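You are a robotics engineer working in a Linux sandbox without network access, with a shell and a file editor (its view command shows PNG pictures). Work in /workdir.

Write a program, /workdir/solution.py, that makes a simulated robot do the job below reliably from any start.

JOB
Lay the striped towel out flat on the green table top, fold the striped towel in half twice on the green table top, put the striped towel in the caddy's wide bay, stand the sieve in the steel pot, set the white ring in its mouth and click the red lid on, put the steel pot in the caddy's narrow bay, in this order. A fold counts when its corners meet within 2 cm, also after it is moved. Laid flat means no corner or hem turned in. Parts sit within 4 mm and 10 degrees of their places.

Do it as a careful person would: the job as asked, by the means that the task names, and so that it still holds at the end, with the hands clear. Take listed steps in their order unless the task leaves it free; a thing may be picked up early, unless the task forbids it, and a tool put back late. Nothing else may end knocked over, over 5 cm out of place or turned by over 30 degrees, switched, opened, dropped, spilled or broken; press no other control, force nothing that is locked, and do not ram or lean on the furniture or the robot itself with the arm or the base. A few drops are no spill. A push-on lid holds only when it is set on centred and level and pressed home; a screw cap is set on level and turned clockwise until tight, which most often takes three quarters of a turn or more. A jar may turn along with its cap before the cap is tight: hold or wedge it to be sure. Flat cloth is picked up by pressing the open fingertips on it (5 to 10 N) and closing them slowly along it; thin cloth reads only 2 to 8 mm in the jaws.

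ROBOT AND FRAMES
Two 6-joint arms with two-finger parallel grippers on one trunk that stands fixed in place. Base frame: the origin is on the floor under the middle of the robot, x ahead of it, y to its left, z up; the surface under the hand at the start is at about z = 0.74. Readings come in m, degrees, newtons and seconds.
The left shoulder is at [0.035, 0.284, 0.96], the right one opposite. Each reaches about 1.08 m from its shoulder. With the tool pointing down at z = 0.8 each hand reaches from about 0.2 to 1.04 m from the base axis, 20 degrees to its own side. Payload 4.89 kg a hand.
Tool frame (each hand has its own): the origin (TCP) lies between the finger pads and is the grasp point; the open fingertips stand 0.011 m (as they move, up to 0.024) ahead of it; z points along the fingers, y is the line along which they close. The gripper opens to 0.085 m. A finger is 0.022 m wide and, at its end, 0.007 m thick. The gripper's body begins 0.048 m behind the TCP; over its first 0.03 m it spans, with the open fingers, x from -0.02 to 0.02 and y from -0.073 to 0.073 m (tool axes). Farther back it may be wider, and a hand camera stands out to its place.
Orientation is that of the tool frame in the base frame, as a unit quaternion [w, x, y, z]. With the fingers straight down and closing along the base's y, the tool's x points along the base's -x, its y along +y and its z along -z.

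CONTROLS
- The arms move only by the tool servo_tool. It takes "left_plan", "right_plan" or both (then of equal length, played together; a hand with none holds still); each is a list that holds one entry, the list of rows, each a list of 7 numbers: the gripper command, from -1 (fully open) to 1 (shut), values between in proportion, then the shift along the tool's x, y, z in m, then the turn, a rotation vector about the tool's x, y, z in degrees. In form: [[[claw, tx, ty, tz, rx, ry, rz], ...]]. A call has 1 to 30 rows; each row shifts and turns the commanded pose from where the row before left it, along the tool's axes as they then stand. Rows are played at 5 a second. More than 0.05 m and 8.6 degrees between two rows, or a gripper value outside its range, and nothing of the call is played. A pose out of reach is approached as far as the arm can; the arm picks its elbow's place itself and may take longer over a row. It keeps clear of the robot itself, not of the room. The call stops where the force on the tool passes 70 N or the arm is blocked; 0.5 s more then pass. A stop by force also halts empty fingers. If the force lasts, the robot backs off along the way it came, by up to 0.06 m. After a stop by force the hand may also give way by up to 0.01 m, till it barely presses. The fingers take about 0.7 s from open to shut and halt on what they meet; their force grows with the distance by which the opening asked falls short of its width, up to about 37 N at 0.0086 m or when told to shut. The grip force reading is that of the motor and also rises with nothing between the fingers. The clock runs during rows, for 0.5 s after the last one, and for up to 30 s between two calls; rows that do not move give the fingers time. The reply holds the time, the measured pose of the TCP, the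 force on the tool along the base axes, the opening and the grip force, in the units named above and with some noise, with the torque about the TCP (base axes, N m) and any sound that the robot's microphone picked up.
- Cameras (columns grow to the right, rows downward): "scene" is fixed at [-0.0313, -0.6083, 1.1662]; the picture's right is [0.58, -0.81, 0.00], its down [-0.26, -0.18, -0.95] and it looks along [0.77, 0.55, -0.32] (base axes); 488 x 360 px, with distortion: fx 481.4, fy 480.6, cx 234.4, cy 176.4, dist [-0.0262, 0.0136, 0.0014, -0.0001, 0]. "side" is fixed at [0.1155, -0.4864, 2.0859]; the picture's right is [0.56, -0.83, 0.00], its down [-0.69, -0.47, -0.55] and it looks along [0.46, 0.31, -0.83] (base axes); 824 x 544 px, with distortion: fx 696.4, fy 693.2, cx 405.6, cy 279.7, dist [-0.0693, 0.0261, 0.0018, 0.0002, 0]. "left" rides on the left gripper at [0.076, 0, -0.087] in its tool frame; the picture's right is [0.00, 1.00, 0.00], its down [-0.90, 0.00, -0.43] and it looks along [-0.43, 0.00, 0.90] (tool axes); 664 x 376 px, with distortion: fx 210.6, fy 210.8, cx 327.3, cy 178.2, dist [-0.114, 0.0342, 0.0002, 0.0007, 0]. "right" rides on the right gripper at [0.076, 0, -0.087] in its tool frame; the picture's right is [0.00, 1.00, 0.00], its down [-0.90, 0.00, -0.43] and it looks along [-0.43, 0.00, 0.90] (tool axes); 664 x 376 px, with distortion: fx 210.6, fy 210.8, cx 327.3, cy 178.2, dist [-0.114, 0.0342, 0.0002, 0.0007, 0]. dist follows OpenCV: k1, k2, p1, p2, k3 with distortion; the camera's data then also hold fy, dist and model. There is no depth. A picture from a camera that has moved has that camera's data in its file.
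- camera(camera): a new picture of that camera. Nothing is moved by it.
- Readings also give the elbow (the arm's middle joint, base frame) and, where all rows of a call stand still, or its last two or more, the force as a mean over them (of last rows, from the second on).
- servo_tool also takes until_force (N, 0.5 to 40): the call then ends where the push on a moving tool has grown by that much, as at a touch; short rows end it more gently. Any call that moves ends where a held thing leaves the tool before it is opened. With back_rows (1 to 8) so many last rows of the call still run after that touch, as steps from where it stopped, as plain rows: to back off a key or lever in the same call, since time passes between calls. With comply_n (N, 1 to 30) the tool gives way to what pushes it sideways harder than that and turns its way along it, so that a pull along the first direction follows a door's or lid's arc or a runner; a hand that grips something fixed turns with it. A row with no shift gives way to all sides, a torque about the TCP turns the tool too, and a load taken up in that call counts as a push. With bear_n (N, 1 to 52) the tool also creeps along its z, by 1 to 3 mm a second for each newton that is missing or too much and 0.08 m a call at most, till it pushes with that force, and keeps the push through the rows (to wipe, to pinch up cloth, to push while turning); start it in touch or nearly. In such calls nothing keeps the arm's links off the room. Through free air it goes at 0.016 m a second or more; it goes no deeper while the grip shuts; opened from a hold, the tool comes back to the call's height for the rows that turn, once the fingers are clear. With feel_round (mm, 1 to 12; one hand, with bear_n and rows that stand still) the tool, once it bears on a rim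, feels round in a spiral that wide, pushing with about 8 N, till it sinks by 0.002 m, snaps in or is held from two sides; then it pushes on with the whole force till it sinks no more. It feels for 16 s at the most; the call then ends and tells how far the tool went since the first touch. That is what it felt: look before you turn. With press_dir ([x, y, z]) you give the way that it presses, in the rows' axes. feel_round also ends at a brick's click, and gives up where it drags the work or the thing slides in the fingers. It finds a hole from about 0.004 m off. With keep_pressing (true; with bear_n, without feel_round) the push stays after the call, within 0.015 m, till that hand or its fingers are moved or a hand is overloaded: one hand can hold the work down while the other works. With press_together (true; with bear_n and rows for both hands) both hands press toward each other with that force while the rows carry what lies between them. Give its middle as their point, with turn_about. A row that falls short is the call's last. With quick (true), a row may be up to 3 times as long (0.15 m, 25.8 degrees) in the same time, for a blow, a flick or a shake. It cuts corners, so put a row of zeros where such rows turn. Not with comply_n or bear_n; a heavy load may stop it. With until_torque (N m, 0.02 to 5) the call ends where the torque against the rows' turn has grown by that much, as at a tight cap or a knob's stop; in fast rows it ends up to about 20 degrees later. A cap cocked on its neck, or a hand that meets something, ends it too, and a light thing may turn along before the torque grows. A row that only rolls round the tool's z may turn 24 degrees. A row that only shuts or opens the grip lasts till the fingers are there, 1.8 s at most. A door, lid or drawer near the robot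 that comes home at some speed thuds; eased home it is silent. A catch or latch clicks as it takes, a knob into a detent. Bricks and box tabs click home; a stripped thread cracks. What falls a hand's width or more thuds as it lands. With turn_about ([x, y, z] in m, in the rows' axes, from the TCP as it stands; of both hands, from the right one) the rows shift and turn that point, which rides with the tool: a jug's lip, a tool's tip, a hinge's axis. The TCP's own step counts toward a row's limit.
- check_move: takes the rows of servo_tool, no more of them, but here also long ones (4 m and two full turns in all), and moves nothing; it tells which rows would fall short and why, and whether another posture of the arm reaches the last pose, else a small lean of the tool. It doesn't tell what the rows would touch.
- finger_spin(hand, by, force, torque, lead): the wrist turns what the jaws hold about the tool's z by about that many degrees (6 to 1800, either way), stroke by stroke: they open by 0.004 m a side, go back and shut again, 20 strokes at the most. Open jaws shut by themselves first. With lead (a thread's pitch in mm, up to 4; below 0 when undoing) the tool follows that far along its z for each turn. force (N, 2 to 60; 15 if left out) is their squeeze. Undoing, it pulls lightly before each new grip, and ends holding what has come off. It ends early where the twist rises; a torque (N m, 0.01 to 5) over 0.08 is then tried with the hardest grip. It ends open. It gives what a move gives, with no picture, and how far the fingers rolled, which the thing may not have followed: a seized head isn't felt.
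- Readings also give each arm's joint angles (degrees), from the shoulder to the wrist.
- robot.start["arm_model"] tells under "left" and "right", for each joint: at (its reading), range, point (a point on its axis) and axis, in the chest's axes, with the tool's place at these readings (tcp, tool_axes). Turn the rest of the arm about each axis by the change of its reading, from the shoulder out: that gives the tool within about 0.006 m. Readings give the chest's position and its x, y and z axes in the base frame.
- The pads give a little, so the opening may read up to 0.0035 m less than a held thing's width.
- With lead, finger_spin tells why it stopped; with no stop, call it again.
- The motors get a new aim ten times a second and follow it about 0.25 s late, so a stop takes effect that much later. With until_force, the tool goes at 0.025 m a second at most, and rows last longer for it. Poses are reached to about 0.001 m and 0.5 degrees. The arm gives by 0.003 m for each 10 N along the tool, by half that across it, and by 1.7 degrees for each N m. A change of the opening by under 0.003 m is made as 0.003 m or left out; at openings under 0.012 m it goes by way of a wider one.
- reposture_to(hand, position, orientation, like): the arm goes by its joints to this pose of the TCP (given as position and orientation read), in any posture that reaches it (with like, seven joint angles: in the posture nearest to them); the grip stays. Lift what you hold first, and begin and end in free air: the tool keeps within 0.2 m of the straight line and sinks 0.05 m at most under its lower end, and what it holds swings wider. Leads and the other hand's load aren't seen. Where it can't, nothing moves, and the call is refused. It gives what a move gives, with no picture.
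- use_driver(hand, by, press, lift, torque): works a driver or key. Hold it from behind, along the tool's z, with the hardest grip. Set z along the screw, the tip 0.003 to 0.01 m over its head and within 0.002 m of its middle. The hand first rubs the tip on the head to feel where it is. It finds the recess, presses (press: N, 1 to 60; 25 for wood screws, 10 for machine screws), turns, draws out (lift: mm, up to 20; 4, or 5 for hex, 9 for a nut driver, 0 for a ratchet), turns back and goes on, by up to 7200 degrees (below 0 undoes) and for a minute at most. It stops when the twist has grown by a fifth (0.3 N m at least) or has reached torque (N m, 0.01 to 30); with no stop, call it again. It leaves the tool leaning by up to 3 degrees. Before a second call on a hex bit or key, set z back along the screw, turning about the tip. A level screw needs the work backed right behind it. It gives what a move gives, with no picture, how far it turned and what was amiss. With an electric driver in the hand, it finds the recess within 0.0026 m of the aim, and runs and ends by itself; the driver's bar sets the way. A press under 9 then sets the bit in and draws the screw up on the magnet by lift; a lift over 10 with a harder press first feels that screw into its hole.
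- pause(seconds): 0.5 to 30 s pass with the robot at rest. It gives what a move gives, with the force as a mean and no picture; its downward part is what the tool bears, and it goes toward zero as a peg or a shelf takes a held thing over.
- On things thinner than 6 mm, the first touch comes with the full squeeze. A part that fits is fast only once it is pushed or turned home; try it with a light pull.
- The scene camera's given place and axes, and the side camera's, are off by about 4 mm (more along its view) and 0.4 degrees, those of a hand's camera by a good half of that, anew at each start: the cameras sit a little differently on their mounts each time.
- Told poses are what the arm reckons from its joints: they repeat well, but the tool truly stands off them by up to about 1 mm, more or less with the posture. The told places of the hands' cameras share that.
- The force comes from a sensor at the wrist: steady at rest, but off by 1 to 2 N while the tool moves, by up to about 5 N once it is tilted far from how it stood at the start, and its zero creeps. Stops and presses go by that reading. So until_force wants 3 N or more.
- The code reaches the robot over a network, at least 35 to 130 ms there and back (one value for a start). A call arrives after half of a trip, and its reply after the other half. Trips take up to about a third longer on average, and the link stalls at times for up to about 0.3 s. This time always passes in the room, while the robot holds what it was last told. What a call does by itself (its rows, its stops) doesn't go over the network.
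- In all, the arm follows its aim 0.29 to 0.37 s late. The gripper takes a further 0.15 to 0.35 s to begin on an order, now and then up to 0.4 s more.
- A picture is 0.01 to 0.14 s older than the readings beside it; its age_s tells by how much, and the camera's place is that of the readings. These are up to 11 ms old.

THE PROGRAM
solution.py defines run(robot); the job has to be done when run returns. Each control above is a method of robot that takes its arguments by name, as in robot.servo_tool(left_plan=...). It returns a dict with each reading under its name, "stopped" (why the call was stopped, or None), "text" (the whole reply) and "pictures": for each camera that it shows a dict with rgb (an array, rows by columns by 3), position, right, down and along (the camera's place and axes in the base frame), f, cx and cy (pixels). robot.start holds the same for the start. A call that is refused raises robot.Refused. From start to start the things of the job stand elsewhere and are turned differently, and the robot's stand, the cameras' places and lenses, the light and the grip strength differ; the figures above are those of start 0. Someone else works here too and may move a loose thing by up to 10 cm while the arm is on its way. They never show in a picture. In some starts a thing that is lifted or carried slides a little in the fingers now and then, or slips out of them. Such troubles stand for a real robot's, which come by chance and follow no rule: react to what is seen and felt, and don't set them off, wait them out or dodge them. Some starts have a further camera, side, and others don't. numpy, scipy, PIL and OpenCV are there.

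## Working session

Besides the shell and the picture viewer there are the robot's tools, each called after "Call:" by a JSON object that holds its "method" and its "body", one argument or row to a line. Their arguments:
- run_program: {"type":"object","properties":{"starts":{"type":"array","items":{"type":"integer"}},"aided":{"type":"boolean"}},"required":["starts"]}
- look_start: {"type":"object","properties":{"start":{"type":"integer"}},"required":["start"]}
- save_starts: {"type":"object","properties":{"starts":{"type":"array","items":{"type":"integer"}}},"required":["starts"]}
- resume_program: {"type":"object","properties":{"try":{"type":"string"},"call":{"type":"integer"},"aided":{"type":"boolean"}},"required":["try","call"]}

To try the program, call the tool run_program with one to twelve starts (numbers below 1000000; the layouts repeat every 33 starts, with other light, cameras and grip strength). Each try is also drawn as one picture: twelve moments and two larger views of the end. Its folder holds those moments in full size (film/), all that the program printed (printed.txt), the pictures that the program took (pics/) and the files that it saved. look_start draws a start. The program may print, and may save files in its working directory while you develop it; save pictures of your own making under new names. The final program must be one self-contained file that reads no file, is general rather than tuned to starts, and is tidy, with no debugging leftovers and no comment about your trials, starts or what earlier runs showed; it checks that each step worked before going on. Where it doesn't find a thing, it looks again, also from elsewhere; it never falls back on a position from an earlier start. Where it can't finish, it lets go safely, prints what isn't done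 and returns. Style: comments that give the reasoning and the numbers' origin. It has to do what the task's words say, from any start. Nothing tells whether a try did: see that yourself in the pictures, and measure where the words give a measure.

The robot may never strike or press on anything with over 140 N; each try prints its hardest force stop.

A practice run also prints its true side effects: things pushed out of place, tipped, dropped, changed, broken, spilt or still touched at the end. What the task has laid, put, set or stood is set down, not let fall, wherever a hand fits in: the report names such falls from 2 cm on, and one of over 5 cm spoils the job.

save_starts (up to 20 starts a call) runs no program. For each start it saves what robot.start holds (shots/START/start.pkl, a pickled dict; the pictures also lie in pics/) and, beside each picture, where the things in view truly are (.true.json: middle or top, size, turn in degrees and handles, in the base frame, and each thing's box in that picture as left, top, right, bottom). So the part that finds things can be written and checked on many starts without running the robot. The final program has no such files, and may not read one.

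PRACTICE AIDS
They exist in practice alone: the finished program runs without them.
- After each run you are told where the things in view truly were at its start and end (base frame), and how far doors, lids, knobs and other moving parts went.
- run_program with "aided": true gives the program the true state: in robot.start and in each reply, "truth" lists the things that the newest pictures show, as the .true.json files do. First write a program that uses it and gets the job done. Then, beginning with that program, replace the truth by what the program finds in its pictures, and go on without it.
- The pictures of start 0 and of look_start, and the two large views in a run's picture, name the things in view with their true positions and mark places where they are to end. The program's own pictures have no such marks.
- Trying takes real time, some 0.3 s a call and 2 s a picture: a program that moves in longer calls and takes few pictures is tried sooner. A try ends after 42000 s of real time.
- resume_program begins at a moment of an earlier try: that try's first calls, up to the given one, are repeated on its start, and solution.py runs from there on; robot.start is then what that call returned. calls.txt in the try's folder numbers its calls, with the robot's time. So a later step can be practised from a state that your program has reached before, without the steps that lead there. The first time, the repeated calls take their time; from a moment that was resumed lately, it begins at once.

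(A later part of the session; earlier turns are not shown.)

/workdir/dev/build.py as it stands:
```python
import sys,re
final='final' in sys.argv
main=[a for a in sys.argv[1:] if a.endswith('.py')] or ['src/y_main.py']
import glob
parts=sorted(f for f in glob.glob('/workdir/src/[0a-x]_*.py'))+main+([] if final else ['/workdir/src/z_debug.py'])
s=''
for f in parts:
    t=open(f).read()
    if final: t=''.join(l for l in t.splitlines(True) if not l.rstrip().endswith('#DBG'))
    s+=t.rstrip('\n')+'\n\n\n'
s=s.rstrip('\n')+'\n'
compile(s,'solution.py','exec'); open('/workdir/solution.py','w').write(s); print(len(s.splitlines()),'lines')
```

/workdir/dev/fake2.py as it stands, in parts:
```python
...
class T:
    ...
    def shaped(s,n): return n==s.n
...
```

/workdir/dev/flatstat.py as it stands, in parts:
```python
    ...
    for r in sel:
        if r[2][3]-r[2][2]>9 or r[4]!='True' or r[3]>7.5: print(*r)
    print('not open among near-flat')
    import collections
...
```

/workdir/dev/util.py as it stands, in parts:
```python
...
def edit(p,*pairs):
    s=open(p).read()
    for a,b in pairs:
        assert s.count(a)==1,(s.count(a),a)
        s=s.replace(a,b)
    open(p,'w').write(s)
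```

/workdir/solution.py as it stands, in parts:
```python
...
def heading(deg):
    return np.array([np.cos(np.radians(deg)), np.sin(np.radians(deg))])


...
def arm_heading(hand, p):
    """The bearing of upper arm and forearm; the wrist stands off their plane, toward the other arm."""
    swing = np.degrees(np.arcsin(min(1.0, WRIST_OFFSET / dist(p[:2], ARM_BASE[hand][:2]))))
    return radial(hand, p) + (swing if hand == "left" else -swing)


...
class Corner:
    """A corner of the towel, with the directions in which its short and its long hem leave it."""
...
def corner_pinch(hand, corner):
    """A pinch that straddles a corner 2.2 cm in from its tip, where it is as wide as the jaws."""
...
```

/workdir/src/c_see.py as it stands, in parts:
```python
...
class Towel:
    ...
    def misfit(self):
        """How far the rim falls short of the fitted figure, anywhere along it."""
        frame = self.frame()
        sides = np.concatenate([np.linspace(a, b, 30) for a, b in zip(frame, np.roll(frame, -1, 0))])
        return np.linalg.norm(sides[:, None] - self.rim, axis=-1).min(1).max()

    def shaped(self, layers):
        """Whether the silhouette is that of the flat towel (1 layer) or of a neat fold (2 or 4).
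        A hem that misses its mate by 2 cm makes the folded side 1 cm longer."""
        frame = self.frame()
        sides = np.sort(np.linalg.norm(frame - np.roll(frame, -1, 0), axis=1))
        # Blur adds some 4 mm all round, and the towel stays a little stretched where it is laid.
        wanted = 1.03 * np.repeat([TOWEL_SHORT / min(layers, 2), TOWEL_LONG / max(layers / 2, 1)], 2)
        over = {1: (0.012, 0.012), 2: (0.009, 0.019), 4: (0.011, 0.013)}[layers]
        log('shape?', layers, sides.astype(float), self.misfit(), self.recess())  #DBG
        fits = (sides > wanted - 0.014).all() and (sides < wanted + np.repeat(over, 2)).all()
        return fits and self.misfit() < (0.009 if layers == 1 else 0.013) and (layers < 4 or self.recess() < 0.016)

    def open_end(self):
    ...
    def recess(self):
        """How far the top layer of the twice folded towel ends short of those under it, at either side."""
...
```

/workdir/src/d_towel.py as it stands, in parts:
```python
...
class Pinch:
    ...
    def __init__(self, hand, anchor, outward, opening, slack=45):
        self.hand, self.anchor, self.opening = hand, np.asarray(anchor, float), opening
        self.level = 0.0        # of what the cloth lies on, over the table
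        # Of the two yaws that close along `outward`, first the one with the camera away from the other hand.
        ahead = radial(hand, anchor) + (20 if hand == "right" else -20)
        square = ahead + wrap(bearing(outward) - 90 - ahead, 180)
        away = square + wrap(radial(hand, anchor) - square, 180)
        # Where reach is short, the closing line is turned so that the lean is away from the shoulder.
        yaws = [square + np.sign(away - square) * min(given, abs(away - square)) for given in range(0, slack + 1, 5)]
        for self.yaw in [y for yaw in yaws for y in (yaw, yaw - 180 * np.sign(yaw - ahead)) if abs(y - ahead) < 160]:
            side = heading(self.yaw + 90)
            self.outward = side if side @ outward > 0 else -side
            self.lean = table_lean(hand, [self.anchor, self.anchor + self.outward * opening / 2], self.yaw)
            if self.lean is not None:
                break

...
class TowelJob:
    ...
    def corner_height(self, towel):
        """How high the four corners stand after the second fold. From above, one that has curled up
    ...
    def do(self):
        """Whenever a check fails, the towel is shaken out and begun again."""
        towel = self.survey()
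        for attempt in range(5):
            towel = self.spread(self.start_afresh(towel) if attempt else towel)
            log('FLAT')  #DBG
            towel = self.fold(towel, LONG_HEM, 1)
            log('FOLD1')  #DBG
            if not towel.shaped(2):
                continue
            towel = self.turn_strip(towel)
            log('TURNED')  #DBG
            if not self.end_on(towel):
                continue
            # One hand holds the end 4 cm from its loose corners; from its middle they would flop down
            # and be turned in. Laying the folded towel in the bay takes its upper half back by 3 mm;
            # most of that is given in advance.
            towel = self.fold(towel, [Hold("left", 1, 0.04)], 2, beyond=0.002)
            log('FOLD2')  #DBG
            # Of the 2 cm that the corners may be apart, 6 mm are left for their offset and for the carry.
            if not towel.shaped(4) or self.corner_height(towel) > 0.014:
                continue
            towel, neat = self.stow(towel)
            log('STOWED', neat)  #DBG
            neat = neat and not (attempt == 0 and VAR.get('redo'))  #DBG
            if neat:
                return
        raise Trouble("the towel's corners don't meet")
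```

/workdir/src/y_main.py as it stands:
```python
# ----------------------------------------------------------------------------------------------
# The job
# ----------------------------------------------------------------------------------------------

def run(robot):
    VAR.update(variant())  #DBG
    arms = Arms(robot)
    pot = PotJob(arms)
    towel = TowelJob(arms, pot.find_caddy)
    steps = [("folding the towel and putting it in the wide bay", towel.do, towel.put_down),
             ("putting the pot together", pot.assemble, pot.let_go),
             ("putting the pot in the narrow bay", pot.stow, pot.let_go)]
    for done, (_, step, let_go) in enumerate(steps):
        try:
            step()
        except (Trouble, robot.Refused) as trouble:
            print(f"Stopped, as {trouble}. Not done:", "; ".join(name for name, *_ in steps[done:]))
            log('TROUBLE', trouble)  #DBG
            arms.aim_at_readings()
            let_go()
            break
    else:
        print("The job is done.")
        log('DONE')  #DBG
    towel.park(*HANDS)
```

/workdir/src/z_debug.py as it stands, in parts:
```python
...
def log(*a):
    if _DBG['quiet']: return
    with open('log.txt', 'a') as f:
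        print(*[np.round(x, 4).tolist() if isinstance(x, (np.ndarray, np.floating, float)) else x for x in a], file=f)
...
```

```bash
cd /workdir; sed -i 's/open (\\w+) top/open ([\\w.]+) top/' dev/flatstat.py; sed -i "s/or r\[4\]!='True' //" dev/flatstat.py; sed -i "s/    print('not open among near-flat')/    print('open',sorted(r[4] for r in sel))/; /collections/d" dev/flatstat.py; python3 dev/flatstat.py
```

```text
84 accepted
long diff [0, 0, 0, 0, 0, 0, 0, 0, 1, 1, 1, 1, 1, 1, 2, 2, 2, 2, 2, 2, 2, 3, 3, 3, 3, 3, 4, 4, 4, 4, 4, 4, 4, 4, 5, 5, 5, 5, 5, 5, 5, 6, 6, 6, 6, 7, 7, 7, 7, 7, 7, 8, 8, 8, 8, 8, 8, 8, 8, 8, 9, 10, 10, 10, 10, 10, 10, 10, 11, 11, 11, 11, 11, 12, 12, 13, 13, 13, 14, 14, 17, 18, 22, 23]
short diff [0, 0, 0, 0, 0, 0, 0, 0, 0, 0, 0, 0, 0, 0, 0, 0, 0, 0, 0, 0, 0, 0, 1, 1, 1, 1, 1, 1, 1, 1, 1, 1, 1, 1, 1, 1, 1, 2, 2, 2, 2, 2, 2, 2, 2, 2, 2, 2, 2, 3, 3, 3, 3, 3, 3, 4, 4, 4, 4, 4, 4, 4, 5, 5, 5, 5, 5, 5, 5, 5, 5, 5, 5, 5, 6, 6, 6, 6, 6, 7, 8, 9, 10, 17]
misfit [3.4, 3.4, 3.5, 3.5, 3.7, 3.8, 3.9, 3.9, 4.0, 4.1, 4.2, 4.2, 4.2, 4.4, 4.5, 4.5, 4.6, 4.6, 4.7, 4.8, 4.9, 5.0, 5.1, 5.1, 5.1, 5.3, 5.4, 5.5, 5.6, 5.6, 5.6, 5.7, 5.7, 5.8, 5.8, 5.8, 5.8, 5.8, 5.9, 5.9, 5.9, 6.0, 6.0, 6.0, 6.0, 6.0, 6.1, 6.1, 6.1, 6.2, 6.3, 6.3, 6.4, 6.4, 6.5, 6.5, 6.6, 6.7, 6.7, 6.8, 6.8, 6.8, 7.0, 7.0, 7.1, 7.2, 7.2, 7.3, 7.3, 7.4, 7.5, 7.7, 7.8, 7.8, 8.0, 8.0, 8.2, 8.2, 8.2, 8.3, 8.6, 8.9, 10.0, 10.8]
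025_start198 47 [272, 278, 408, 418] 5.3 1.0 10 [2, 1, 1, 2] [276, 273, 409, 415] FLAT
025_start203 27 [266, 283, 399, 421] 8.2 0.96 19 [1, 14, 14, 4] [271, 265, 415, 391] FLAT
025_start211 155 [276, 278, 405, 415] 5.1 0.97 18 [5, 15, 18, 8] [268, 264, 413, 405] FLAT
025_start213 373 [278, 278, 408, 418] 6.1 0.98 9 [1, 3, 9, 1] [273, 271, 415, 405] FLAT
025_start215 196 [272, 277, 410, 416] 10.8 0.99 13 [7, 13, 1, 1] [258, 275, 411, 404] FLAT
025_start215 296 [274, 279, 400, 413] 10.0 0.97 17 [13, 1, 5, 17] [262, 266, 402, 413] FLAT
025_start217 226 [271, 281, 404, 415] 7.7 0.99 11 [6, 1, 1, 11] [267, 274, 403, 416] FLAT
025_start219 59 [276, 278, 408, 419] 5.5 1.0 7 [1, 1, 1, 1] [275, 273, 403, 418] FLAT
025_start219 173 [273, 278, 406, 417] 8.9 0.99 14 [1, 5, 13, 1] [264, 267, 413, 400] FLAT
026_start232 29 [274, 282, 402, 416] 7.8 0.97 16 [1, 16, 10, 1] [259, 268, 416, 402] FLAT
026_start232 204 [278, 279, 412, 413] 8.2 0.99 17 [10, 3, 1, 17] [272, 259, 397, 412] FLAT
026_start254 47 [275, 276, 410, 420] 7.8 1.0 7 [4, 1, 1, 4] [273, 273, 406, 413] FLAT
026_start260 50 [275, 280, 405, 419] 6.0 0.99 27 [4, 1, 1, 27] [271, 263, 395, 417] FLAT
026_start260 125 [275, 279, 406, 418] 5.1 0.99 18 [1, 1, 1, 18] [272, 269, 411, 407] FLAT
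026_start263 72 [276, 276, 404, 417] 7.4 0.99 9 [1, 1, 2, 1] [276, 274, 413, 404] FLAT
027_start16 58 [275, 280, 408, 418] 6.8 0.99 10 [1, 1, 1, 1] [277, 272, 406, 415] FLAT
027_start282 90 [276, 276, 403, 414] 6.3 0.99 11 [3, 7, 1, 1] [273, 275, 406, 414] FLAT
033_start320 46 [278, 278, 410, 420] 4.2 1.0 6 [4, 1, 1, 1] [275, 275, 413, 418] FLAT
033_start321 158 [278, 278, 408, 419] 7.5 0.99 9 [7, 1, 1, 2] [276, 274, 403, 411] FLAT
033_start324 51 [276, 281, 409, 421] 7.3 0.99 6 [5, 1, 1, 1] [273, 275, 406, 414] FLAT
033_start325 129 [274, 274, 407, 412] 8.0 0.99 10 [8, 8, 6, 10] [272, 271, 412, 407] FLAT
033_start328 209 [275, 276, 410, 415] 8.3 0.99 14 [1, 4, 2, 14] [268, 269, 409, 403] FLAT
037_start332 200 [276, 276, 406, 419] 8.0 0.97 14 [1, 7, 4, 14] [270, 270, 405, 408] FLAT
037_start333 68 [276, 282, 400, 423] 5.9 0.99 15 [3, 10, 15, 1] [275, 268, 416, 389] FLAT
037_start333 213 [279, 281, 402, 419] 4.5 0.98 19 [15, 4, 19, 10] [269, 266, 411, 392] FLAT
037_start333 408 [278, 281, 402, 420] 6.0 0.97 15 [5, 1, 1, 4] [274, 273, 408, 383] FLAT
037_start336 59 [274, 278, 412, 414] 8.2 1.0 9 [1, 1, 1, 8] [277, 271, 407, 411] FLAT
037_start336 397 [272, 281, 407, 417] 6.8 1.0 14 [14, 4, 4, 1] [270, 275, 403, 417] FLAT
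037_start339 153 [278, 278, 413, 416] 8.6 1.0 8 [3, 8, 2, 2] [272, 276, 413, 411] FLAT
open ['0.96', '0.97', '0.97', '0.97', '0.97', '0.97', '0.98', '0.98', '0.98', '0.98', '0.98', '0.98', '0.99', '0.99', '0.99', '0.99', '0.99', '0.99', '0.99', '0.99', '0.99', '0.99', '0.99', '0.99', '0.99', '0.99', '0.99', '0.99', '0.99', '0.99', '0.99', '0.99', '0.99', '0.99', '0.99', '0.99', '0.99', '0.99', '0.99', '0.99', '0.99', '0.99', '0.99', '0.99', '0.99', '0.99', '1.0', '1.0', '1.0', '1.0', '1.0', '1.0', '1.0', '1.0', '1.0', '1.0', '1.0', '1.0', '1.0', '1.0', '1.0', '1.0', '1.0', '1.0', '1.0', '1.0', '1.0', '1.0', '1.0', '1.0', '1.0', '1.0', '1.0', '1.0', '1.0', '1.0', '1.0', '1.0', '1.0', '1.0', '1.0', '1.0', '1.0', '1.0']
```

```bash
cd /workdir; cat dev/util.py | head -40; cat > dev/hangs.py <<'E'
import re,glob,sys,ast,numpy as np
for d in sorted(glob.glob('runs/02[567]_start*')+glob.glob('runs/03[3789]_start*')+glob.glob('runs/04*_start*')):
    try: L=open(d+'/log.txt').read().split('\n')
    except: continue
    k=0
    for i,l in enumerate(L):
        if l.startswith('hang'):
            k+=1
            m=re.match(r'hang (\[.*\]) ([\d.]+)',l); xy=ast.literal_eval(m[1])
            seg=[]
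            for x in L[i+1:]:
                if x.startswith(('hang','hem','FLAT')): break
                seg.append(x)
            reach=any('out of reach' in x for x in seg); tr=any(x.startswith('trail') for x in seg)
            if k==1 or reach: print(d[5:],k,xy,m[2],'REACH' if reach else '','' if tr else 'NOTRAIL', x[:9])
E
python3 dev/hangs.py
```

```text
import json,glob,pickle,cv2,numpy as np,os
def load_src(*names):
    g={}
    for n in names: exec(compile(open('/workdir/src/'+n).read(),n,'exec'),g)
    return g
def loadpic(f):
    c=json.load(open(f[:-4]+'.json')); c={k:(np.array(v) if isinstance(v,list) else v) for k,v in c.items()}
    c['rgb']=cv2.imread(f)[:,:,::-1].copy(); return c
def tile(ims,cols):
    H=max(i.shape[0] for i in ims);W=max(i.shape[1] for i in ims); t=[]
    for i in ims: c=np.zeros((H,W,3),np.uint8); c[:i.shape[0],:i.shape[1]]=i; t.append(c)
    while len(t)%cols: t.append(np.zeros((H,W,3),np.uint8))
    return np.vstack([np.hstack(t[i:i+cols]) for i in range(0,len(t),cols)])
def edit(p,*pairs):
    s=open(p).read()
    for a,b in pairs:
        assert s.count(a)==1,(s.count(a),a)
        s=s.replace(a,b)
    open(p,'w').write(s)
025_start198 1 [1.0204, 0.234] 0.8272   hem False
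025_start200 1 [1.006, 0.354] 0.8824   hem False
025_start203 1 [1.0218, 0.2753] 1.0   hem True 
025_start205 1 [1.0919, 0.2325] 1.0 REACH NOTRAIL hang [1.0
025_start208 1 [1.0073, 0.2948] 0.4632   hang [0.6
025_start211 1 [0.892, 0.316] 0.8125  NOTRAIL hang [0.8
025_start212 1 [1.0151, 0.286] 0.9412   hem True 
025_start213 1 [1.0189, 0.234] 0.7647   hem False
025_start215 1 [1.0169, 0.238] 1.0   hem False
025_start217 1 [0.8111, 0.0769] 0.4368   hem False
025_start218 1 [0.9257, 0.296] 0.875   hem False
025_start219 1 [0.9773, 0.232] 0.4813   hem False
026_start232 1 [0.9987, 0.3793] 0.5662   hem False
026_start233 1 [1.004, 0.356] 0.875   hem False
026_start245 1 [1.0169, 0.286] 0.7721   hem False
026_start250 1 [0.808, 0.074] 0.65   hem False
026_start254 1 [1.0123, 0.236] 0.8088   hem False
026_start255 1 [0.77, 0.142] 0.8   hang [0.9
026_start256 1 [0.9379, 0.2338] 0.5147   hem True 
026_start258 1 [1.028, 0.2249] 0.3706   hem True 
026_start259 1 [0.7329, 0.1132] 0.75   hem False
026_start260 1 [1.0153, 0.236] 0.7353   hem False
026_start261 1 [1.014, 0.2297] 0.4471   hem True 
026_start263 1 [0.9705, 0.222] 0.9167   hang [0.7
027_start16 1 [1.004, 0.212] 0.3775   hem False
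027_start22 1 [0.852, 0.164] 0.3474   hem True 
027_start264 1 [1.0182, 0.234] 0.9167   hem False
027_start267 1 [1.074, 0.2669] 0.4765   hang [0.7
027_start268 1 [0.7642, 0.1847] 0.4167   hem False
027_start271 1 [0.9588, 0.328] 0.9375   hem False
027_start273 1 [0.9487, 0.288] 0.8824   hem False
027_start275 1 [0.9537, 0.266] 0.8235   hem False
027_start277 1 [0.792, 0.17] 0.95   hang [0.8
027_start282 1 [0.898, 0.23] 0.8125   hang [0.7
027_start283 1 [0.8093, 0.0767] 0.7059   hem True 
027_start285 1 [0.9779, 0.2337] 0.7059   hang [0.7
033_start313 1 [1.004, 0.2114] 0.549   hem faces
033_start314 1 [1.019, 0.234] 0.7721   hem False
033_start320 1 [1.0159, 0.236] 0.8627   hem True 
033_start321 1 [1.0173, 0.234] 0.8088   hem False
033_start322 1 [0.9415, 0.2379] 0.5147   hem True 
033_start323 1 [0.9143, 0.3995] 1.0   hem False
033_start324 1 [1.026, 0.224] 0.5882   hem True 
033_start325 1 [0.74, 0.108] 0.6118  NOTRAIL hang [0.6
033_start326 1 [0.768, 0.14] 0.85   hem False
033_start327 1 [0.7657, 0.106] 0.4235   hang [0.6
033_start327 4 [0.994, 0.19] 0.0 REACH NOTRAIL hang [0.9
033_start327 5 [0.996, 0.184] 0.0 REACH NOTRAIL hang [0.9
033_start327 6 [0.996, 0.184] 0.0 REACH NOTRAIL hang [0.9
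033_start327 7 [0.994, 0.182] 0.0 REACH NOTRAIL hang [0.9
033_start327 8 [0.994, 0.182] 0.0 REACH NOTRAIL hang [0.9
033_start327 9 [0.994, 0.182] 0.0 REACH NOTRAIL hang [0.9
033_start327 10 [0.996, 0.184] 0.0 REACH NOTRAIL hang [0.9
033_start327 11 [0.994, 0.182] 0.0 REACH NOTRAIL hang [0.9
033_start327 12 [0.996, 0.184] 0.0 REACH NOTRAIL hang [0.9
033_start327 13 [0.996, 0.184] 0.0 REACH NOTRAIL hang [0.9
033_start327 14 [0.996, 0.184] 0.0 REACH NOTRAIL hang [0.9
033_start327 15 [0.996, 0.184] 0.0 REACH NOTRAIL hang [0.9
033_start327 16 [0.996, 0.184] 0.0 REACH NOTRAIL hang [0.9
033_start327 17 [0.996, 0.184] 0.0 REACH NOTRAIL hang [0.9
033_start327 18 [0.996, 0.184] 0.0 REACH NOTRAIL hang [0.9
033_start327 19 [0.996, 0.184] 0.0 REACH NOTRAIL hang [0.9
033_start327 20 [0.996, 0.184] 0.0 REACH NOTRAIL hang [0.9
033_start327 21 [0.996, 0.184] 0.0 REACH NOTRAIL hang [0.9
033_start327 22 [0.996, 0.184] 0.0 REACH NOTRAIL hang [0.9
033_start327 23 [0.996, 0.184] 0.0 REACH NOTRAIL hang [0.9
033_start327 24 [0.996, 0.184] 0.0 REACH NOTRAIL hang [0.9
033_start327 25 [0.996, 0.184] 0.0 REACH NOTRAIL hang [0.9
033_start327 26 [0.996, 0.184] 0.0 REACH NOTRAIL hang [0.9
033_start327 27 [0.996, 0.184] 0.0 REACH NOTRAIL hang [0.9
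033_start327 28 [0.996, 0.184] 0.0 REACH NOTRAIL 
033_start328 1 [0.812, 0.174] 0.8941   hem faces
033_start329 1 [0.9727, 0.2214] 1.0   hem faces
037_start330 1 [1.017, 0.238] 0.8627   hem False
037_start331 1 [0.932, 0.206] 0.5931  NOTRAIL hang [0.9
037_start332 1 [1.002, 0.354] 0.875   hem False
037_start333 1 [1.078, 0.271] 0.5294 REACH NOTRAIL hang [1.0
037_start334 1 [0.766, 0.1889] 0.4412   hem faces
037_start335 1 [1.022, 0.276] 1.0   hem False
037_start336 1 [0.9914, 0.3299] 0.9412   hem False
037_start337 1 [0.9556, 0.328] 1.0   hem False
037_start338 1 [1.0195, 0.3393] 0.8824   hem False
037_start339 1 [0.9423, 0.2917] 1.0   hem False
037_start340 1 [1.01, 0.298] 0.6471   hem False
037_start341 1 [0.9529, 0.2659] 0.8824   hang [0.8
```

```bash
cd /workdir; sed -n '/^hang/,$p' runs/037_start333/log.txt | head -32 | cut -c1-330; echo; sed -n '/^hang/,$p' runs/025_start205/log.txt | head -12 | cut -c1-330
```

```text
hang [1.078, 0.271] 0.5294
[5] t=7.6 +4.2 11 rows {'quick': True} | l [1.0241, 0.2683, 0.8291] e=[-0.5, 0.1, -0.2] F=[1.7, -1.6, 1.1] w=0.0443
[6] t=8.9 +1.3 3 rows  | l [1.0464, 0.2697, 0.77] e=[-0.1, 0.4, 0.6] F=[1.5, -1.4, 0.8] w=0.0443
[7] t=10.8 +1.9 10 rows {'bear_n': 7} | l [1.0492, 0.2687, 0.7671] e=[3.9, -22.6, 1.7] F=[1.7, -3.3, 9.7] w=0.0269 left hand out of reach, approached as far as the arm can: row 4 (row 4: joint 6 at its end (1 is at the shoulder); short by 0.003 m and 0.0 degrees)
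[8] t=11.9 +1.1 pause | l [1.0492, 0.2687, 0.7671] e=[-0.9, -0.0, 1.9] F=[1.7, -3.3, 9.6] w=0.0269 | r [0.6196, -0.2497, 1.0204] e=[-0.4, 0.3, 0.4] F=[-0.2, 0.4, -0.2] w=0.0853
[9] t=14.0 +2.1 5 rows  | l [1.0482, 0.2708, 0.8212] e=[-1.9, 2.1, -4.0] F=[1.7, -1.6, 0.6] w=0.0403
[10] t=17.9 +3.9 12 rows {'quick': True} | l [0.7694, 0.197, 1.0462] e=[-1.6, 2.0, -3.8] F=[-0.2, 0.1, -0.2] w=0.0848 | r [0.6198, -0.2496, 1.0203] e=[-0.2, 0.4, 0.3] F=[0.0, 0.2, 0.4] w=0.0853
[11] cam left
   TRUE [[0.818, 0.205, 0.743], [0.882, 0.26, 0.741], [1.023, 0.333, 0.741], [0.983, 0.199, 0.744]] open 0.18 top 0.807 d01,23,03,12,02,13 [84, 140, 165, 159, 242, 118]
shape? 1 [0.1108, 0.1202, 0.2322, 0.298] 0.0423 0.1782
hang [1.084, 0.286] 0.0
[12] t=21.3 +3.4 11 rows {'quick': True} | l [1.0255, 0.2766, 0.8235] e=[-1.7, 1.6, -4.2] F=[1.9, -1.6, 1.2] w=0.0441
[13] t=22.6 +1.3 3 rows  | l [1.0498, 0.2817, 0.7665] e=[-1.9, 2.0, -2.9] F=[2.6, -1.4, 1.9] w=0.0441
[14] t=25.9 +3.3 10 rows {'bear_n': 7} | l [1.0459, 0.3017, 0.7679] e=[-1.6, 0.4, 2.5] F=[2.8, -4.1, 10.0] w=0.0044
[15] t=32.6 +6.7 30 rows  | l [0.7394, 0.3107, 1.0318] e=[-1.6, -149.3, 129.2] F=[-0.3, -0.4, 0.0] w=0.0027
[16] t=34.3 +1.7 5 rows  | l [0.7388, 0.4611, 0.899] e=[-2.2, 1.1, -3.6] F=[0.0, -0.6, 0.1] w=0.0027
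[17] t=36.2 +1.9 6 rows {'quick': True} | r [0.7564, 0.11, 0.9996] e=[-0.2, 1.0, 0.2] F=[0.0, -0.3, 0.3] w=0.0853
[18] cam right
   TRUE [[0.647, 0.164, 0.758], [0.818, 0.138, 0.742], [0.761, 0.464, 0.818], [0.778, 0.435, 0.789]] open 0.35 top 0.892 d01,23,03,12,02,13 [174, 44, 303, 340, 326, 303]
trail [([0.642, 0.17], 0.94), ([0.833, 0.149], 0.44), ([0.814, 0.14], 0.0)] on_hem 0 (np.float64(57.0), 0)
[19] t=38.3 +2.1 5 rows {'quick': True} | r [0.6531, 0.1891, 0.8323] e=[-0.9, 0.6, 0.5] F=[0.3, 0.3, 0.4] w=0.0441
[20] t=39.6 +1.3 3 rows  | r [0.6531, 0.189, 0.7675] e=[-0.9, 0.5, 0.7] F=[0.6, 0.2, 0.4] w=0.0441
[21] t=42.7 +3.1 10 rows {'bear_n': 7} | r [0.6358, 0.2016, 0.7657] e=[0.3, 1.2, 2.9] F=[2.1, -0.6, 7.1] w=0.0032
[22] t=46.0 +3.3 9 rows  | l [0.6986, 0.338, 1.0591] e=[-2.4, 2.2, -4.6] F=[0.0, -0.6, 0.1] w=0.0027 | r [0.6998, 0.0541, 1.0614] e=[-1.2, -0.1, -2.3] F=[-0.5, -0.3, -0.2] w=0.0032
[23] t=50.2 +4.2 2 rows {'until_force': 3} | l [0.699, 0.4176, 1.0584] e=[-2.0, -2.4, -5.3] F=[0.1, -1.9, -0.5] w=0.0027 | r [0.6998, -0.0245, 1.0611] e=[-1.2, 5.5, -2.6] F=[0.1, 1.3, -0.6] w=0.0032 !! stopped in row 2 (right hand): the force on the tool changed by as much as was asked; the commanded pose now lies on the row's l
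span 0.4384 1.6
[24] t=56.0 +5.8 21 rows  | l [0.866, 0.4149, 0.7768] e=[-0.6, 0.7, 1.1] F=[0.0, -1.4, 0.0] w=0.0027 | r [0.8684, -0.0247, 0.7775] e=[1.8, -0.5, 1.8] F=[0.2, 1.5, -0.3] w=0.0032
[25] t=58.9 +2.9 8 rows  | l [0.9052, 0.4143, 0.8258] e=[-0.8, 0.1, 0.1] F=[0.1, 0.2, -0.8] w=0.0221 | r [0.908, -0.0246, 0.8269] e=[2.0, -0.4, 1.2] F=[0.3, -0.5, -0.6] w=0.0221
[26] t=61.3 +2.4 7 rows {'quick': True} | l [0.7713, 0.1942, 1.0502] e=[0.3, -0.8, 0.2] F=[-0.2, 0.0, 0.4] w=0.0853 | r [0.6209, -0.2505, 1.0208] e=[0.9, -0.5, 0.8] F=[0.2, 0.3, -0.2] w=0.0848
[27] cam left
   TRUE [[0.912, -0.039, 0.759], [0.679, 0.073, 0.741], [0.831, 0.348, 0.741], [0.813, 0.316, 0.741]] open 0.55 top 0.767 d01,23,03,12,02,13 [259, 37, 369, 314, 396, 277]
[28] t=62.6 +1.3 2 rows {'quick': True} | l [0.8001, 0.1869, 1.0798] e=[0.1, -0.1, -0.2] F=[-0.2, 0.0, -0.4] w=0.0853 | r [0.621, -0.2509, 1.0209] e=[1.0, -0.9, 0.9] F=[-0.1, 0.3, 0.6] w=0.0848

hang [1.0919, 0.2325] 1.0
[5] t=7.2 +3.6 11 rows {'quick': True} | l [1.0346, 0.2408, 0.8273] e=[0.2, 2.0, -0.4] F=[-0.9, 1.7, 0.1] w=0.0441
[6] t=8.6 +1.4 3 rows  | l [1.0597, 0.238, 0.7689] e=[0.5, 1.9, -0.5] F=[-1.7, 0.9, -0.4] w=0.0441
[7] t=9.5 +0.9 10 rows {'bear_n': 7} | l [1.0596, 0.238, 0.7691] e=[-2.0, -19.9, 3.7] F=[-1.9, 0.8, -0.5] w=0.0441 left hand out of reach, approached as far as the arm can: row 1 (row 1: joint 6 at its end (1 is at the shoulder); short by 0.004 m and 0.0 degrees)
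[8] t=10.6 +1.1 pause | l [1.0596, 0.238, 0.7691] e=[-1.0, 0.1, 1.8] F=[-1.7, 0.6, -0.4] w=0.0441 | r [0.6199, -0.25, 1.0199] e=[-0.1, 0.0, -0.1] F=[-0.1, 0.2, 0.2] w=0.0853
[9] t=12.5 +1.9 5 rows  | l [1.0589, 0.2396, 0.8292] e=[-1.7, 1.7, 1.9] F=[-1.1, 1.2, -0.9] w=0.04
[10] t=15.6 +3.1 12 rows {'quick': True} | l [0.7777, 0.1437, 1.0527] e=[-1.3, 0.7, 2.7] F=[-0.9, 0.4, -0.7] w=0.0853 | r [0.6198, -0.2499, 1.0199] e=[-0.2, 0.1, -0.1] F=[0.1, 0.3, 0.3] w=0.0853
[11] cam left
   TRUE [[0.816, 0.162, 0.754], [0.882, 0.215, 0.741], [1.046, 0.289, 0.741], [0.957, 0.33, 0.741]] open 0.24 top 0.804 d01,23,03,12,02,13 [86, 98, 220, 180, 263, 137]
[12] t=17.2 +1.6 3 rows {'quick': True} | l [0.8895, 0.2372, 1.0813] e=[-1.6, 0.8, 2.6] F=[-0.4, -0.2, 0.1] w=0.0853 | r [0.6199, -0.2499, 1.02] e=[-0.1, 0.1, 0.0] F=[-0.3, -0.3, 0.4] w=0.0853
[13] cam left
   TRUE [[0.816, 0.162, 0.754], [0.882, 0.215, 0.741], [1.046, 0.289, 0.741], [0.957, 0.33, 0.741]] open 0.24 top 0.804 d01,23,03,12,02,13 [86, 98, 220, 180, 263, 137]
```

```bash
cd /workdir; python3 dev/build.py >/dev/null; python3 - <<'E'
import sys; sys.path.insert(0,'.')
import solution as S, numpy as np
for xy in [(1.0,.3),(1.02,.234),(1.028,.225),(1.04,.25),(1.05,.25),(1.074,.267),(1.078,.271),(1.092,.2325)]:
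    out=[]
    for a in (120,150,180,210,240):
        c=S.Corner(np.array(xy),S.heading(a-45),S.heading(a+45),1)
        p=S.corner_pinch('left',c); out.append((round(p.yaw),p.lean))
    print(xy,out)
E
python3 -c "
import pickle;s=pickle.load(open('shots/0/start.pkl','rb'));print([ (j['at'],j['range']) for j in s['arm_model']['left']['joints']] if 'joints' in s['arm_model']['left'] else s['arm_model']['left'])"; grep -n "start333\|" runs/037_start333/calls.txt | sed -n 5,9p | cut -c1-300
```

```text
(1.0, 0.3) [(-60, 16), (-30, 6), (0, 4), (30, 10), (-125, -30)]
(1.02, 0.234) [(120, -26), (-30, 14), (0, 12), (30, 22), (-140, -36)]
(1.028, 0.225) [(120, -30), (-30, 16), (0, 14), (-150, -26), (-145, -36)]
(1.04, 0.25) [(120, -36), (-30, 18), (0, 16), (-150, -28), (-145, -38)]
(1.05, 0.25) [(120, -44), (-30, 20), (0, 18), (-150, -32), (-150, -38)]
(1.074, 0.267) [(130, -44), (-10, 22), (-180, -24), (-150, -44), (-155, -44)]
(1.078, 0.271) [(-187, -26), (-8, None), (-180, -24), (-155, -38), (-160, -40)]
(1.092, 0.2325) [(-9, None), (-10, None), (-180, -32), (-165, -42), (-170, -44)]
{'at': [10.65, 3.33, 0.0, 104.23, 107.57, 90.0, 10.62], 'range': [[-170.0, 170.0], [-95.0, 112.0], [0.0, 0.0], [2.0, 164.0], [-66.0, 273.0], [-170.0, 170.0], [-175.0, 175.0]], 'point': [[0.06, 0.42, 0.0], [0.0345, 0.2844, 0.0], [0.0345, 0.2844, 0.0], [0.0829, 0.4086, 0.4243], [0.4502, 0.3395, 0.306], [0.4268, 0.2146, 0.306], [0.5251, 0.1962, 0.2061]], 'axis': [[0.0, 0.0, -1.0], [0.1849, 0.9828, 0.0], [0.0, 0.0, 0.0], [0.1849, 0.9828, 0.0], [-0.1849, -0.9828, 0.0], [0.9828, -0.1849, 0.0003], [-0.0003, 0.0001, 1.0]], 'slides': [False, False, False, False, False, False, False], 'tcp': [0.5251, 0.1961, 0.064], 'tool_axes': [[-1.0, 0.0007, -0.0003], [0.0007, 1.0, -0.0001], [0.0003, -0.0001, -1.0]]}
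5:5 7.6 s servo_tool
6:6 8.9 s servo_tool
7:7 10.8 s servo_tool
8:8 11.9 s pause
9:9 14.0 s servo_tool
```

```bash
cd /workdir; python3 - <<'E'
import sys; sys.path.insert(0,'dev')
from util import *
edit('src/d_towel.py',
("""        for self.yaw in [y for yaw in yaws for y in (yaw, yaw - 180 * np.sign(yaw - ahead)) if abs(y - ahead) < 160]:
            side = heading(self.yaw + 90)
""","""        yaws = [y for yaw in yaws for y in (yaw, yaw - 180 * np.sign(yaw - ahead))]
        # The last joint ends 175 degrees from the arm's heading.
        for self.yaw in [y for y in yaws if abs(y - arm_heading(hand, anchor)) < 165]:
            side = heading(self.yaw + 90)
"""),
("""            # Of the 2 cm that the corners may be apart, 6 mm are left for their offset and for the carry.
            if not towel.shaped(4) or self.corner_height(towel) > 0.014:
""","""            # The lowest corner is 1 mm up; with 1 cm between them sideways, the top one may stand this high.
            if not towel.shaped(4) or self.corner_height(towel) > 0.0175:
"""))
edit('src/c_see.py',
("""        return fits and self.misfit() < (0.009 if layers == 1 else 0.013) and (layers < 4 or self.recess() < 0.016)
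""","""        # The hems of more layers are more ragged.
        return fits and self.misfit() < {1: 0.01, 2: 0.013, 4: 0.017}[layers] and (layers < 4 or self.recess() < 0.016)
"""))
E
python3 dev/build.py; for a in "0 0" "0 0.1" "0.05 0"; do python3 dev/fake2.py $a | tail -4; done; python3 dev/build.py final; python3 -m pyflakes solution.py; grep -n "dbg\|log(\|VAR\|/tmp\|open(" solution.py; python3 - <<'E'
import ast,builtins
src=open('/workdir/solution.py').read(); t=ast.parse(src)
defs={n.name for n in ast.walk(t) if isinstance(n,(ast.FunctionDef,ast.ClassDef))}
stores={n.id for n in ast.walk(t) if isinstance(n,ast.Name) and isinstance(n.ctx,ast.Store)}|{a.arg for n in ast.walk(t) if isinstance(n,ast.arguments) for a in n.args+n.kwonlyargs+[x for x in (n.vararg,n.kwarg) if x]}
loads={n.id for n in ast.walk(t) if isinstance(n,ast.Name) and isinstance(n.ctx,ast.Load)}
attrs={n.attr for n in ast.walk(t) if isinstance(n,ast.Attribute) and isinstance(n.ctx,ast.Load)}
print('undefined',loads-defs-stores-set(dir(builtins)))
print('unused defs',defs-loads-attrs); print('unused names',stores-loads)
print('unused attrs',{n.attr for n in ast.walk(t) if isinstance(n,ast.Attribute) and isinstance(n.ctx,ast.Store)}-attrs)
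print(max(map(len,src.splitlines())))
E
```

```text
1904 lines
The job is done.
The job is done.
CLOSE 205.1 0.065 ('w1', 'hand') {'left': array([1.034 , 0.2366, 0.7638]), 'right': array([0.721 , 0.1482, 0.7612])}
CLOSE 209.4 0.065 ('w1', 'hand') {'left': array([1.0346, 0.2367, 0.824 ]), 'right': array([0.721 , 0.1482, 0.8211])}
CLOSE 210.5 0.065 ('w1', 'hand') {'left': array([0.8478, 0.1974, 1.129 ]), 'right': array([ 0.62, -0.25,  1.02])}
The job is done.
1772 lines
326:        top = (g > 0.1) & (w < 0.25) & (li > np.log(50)) & (free > 0)
338:        r, g, b = np.moveaxis(np.log(cv2.GaussianBlur(rgb.astype(np.float32), (0, 0), 0.6) + 4), -1, 0)
undefined {'trouble', 'np', 'cv2', 'Rotation'}
unused defs {'__init__'}
unused names {'_'}
unused attrs set()
152
python3.13: No module named pyflakes
```

```bash
cd /workdir; cp solution.py dev/final_038.py
```

```text
(no output)
```

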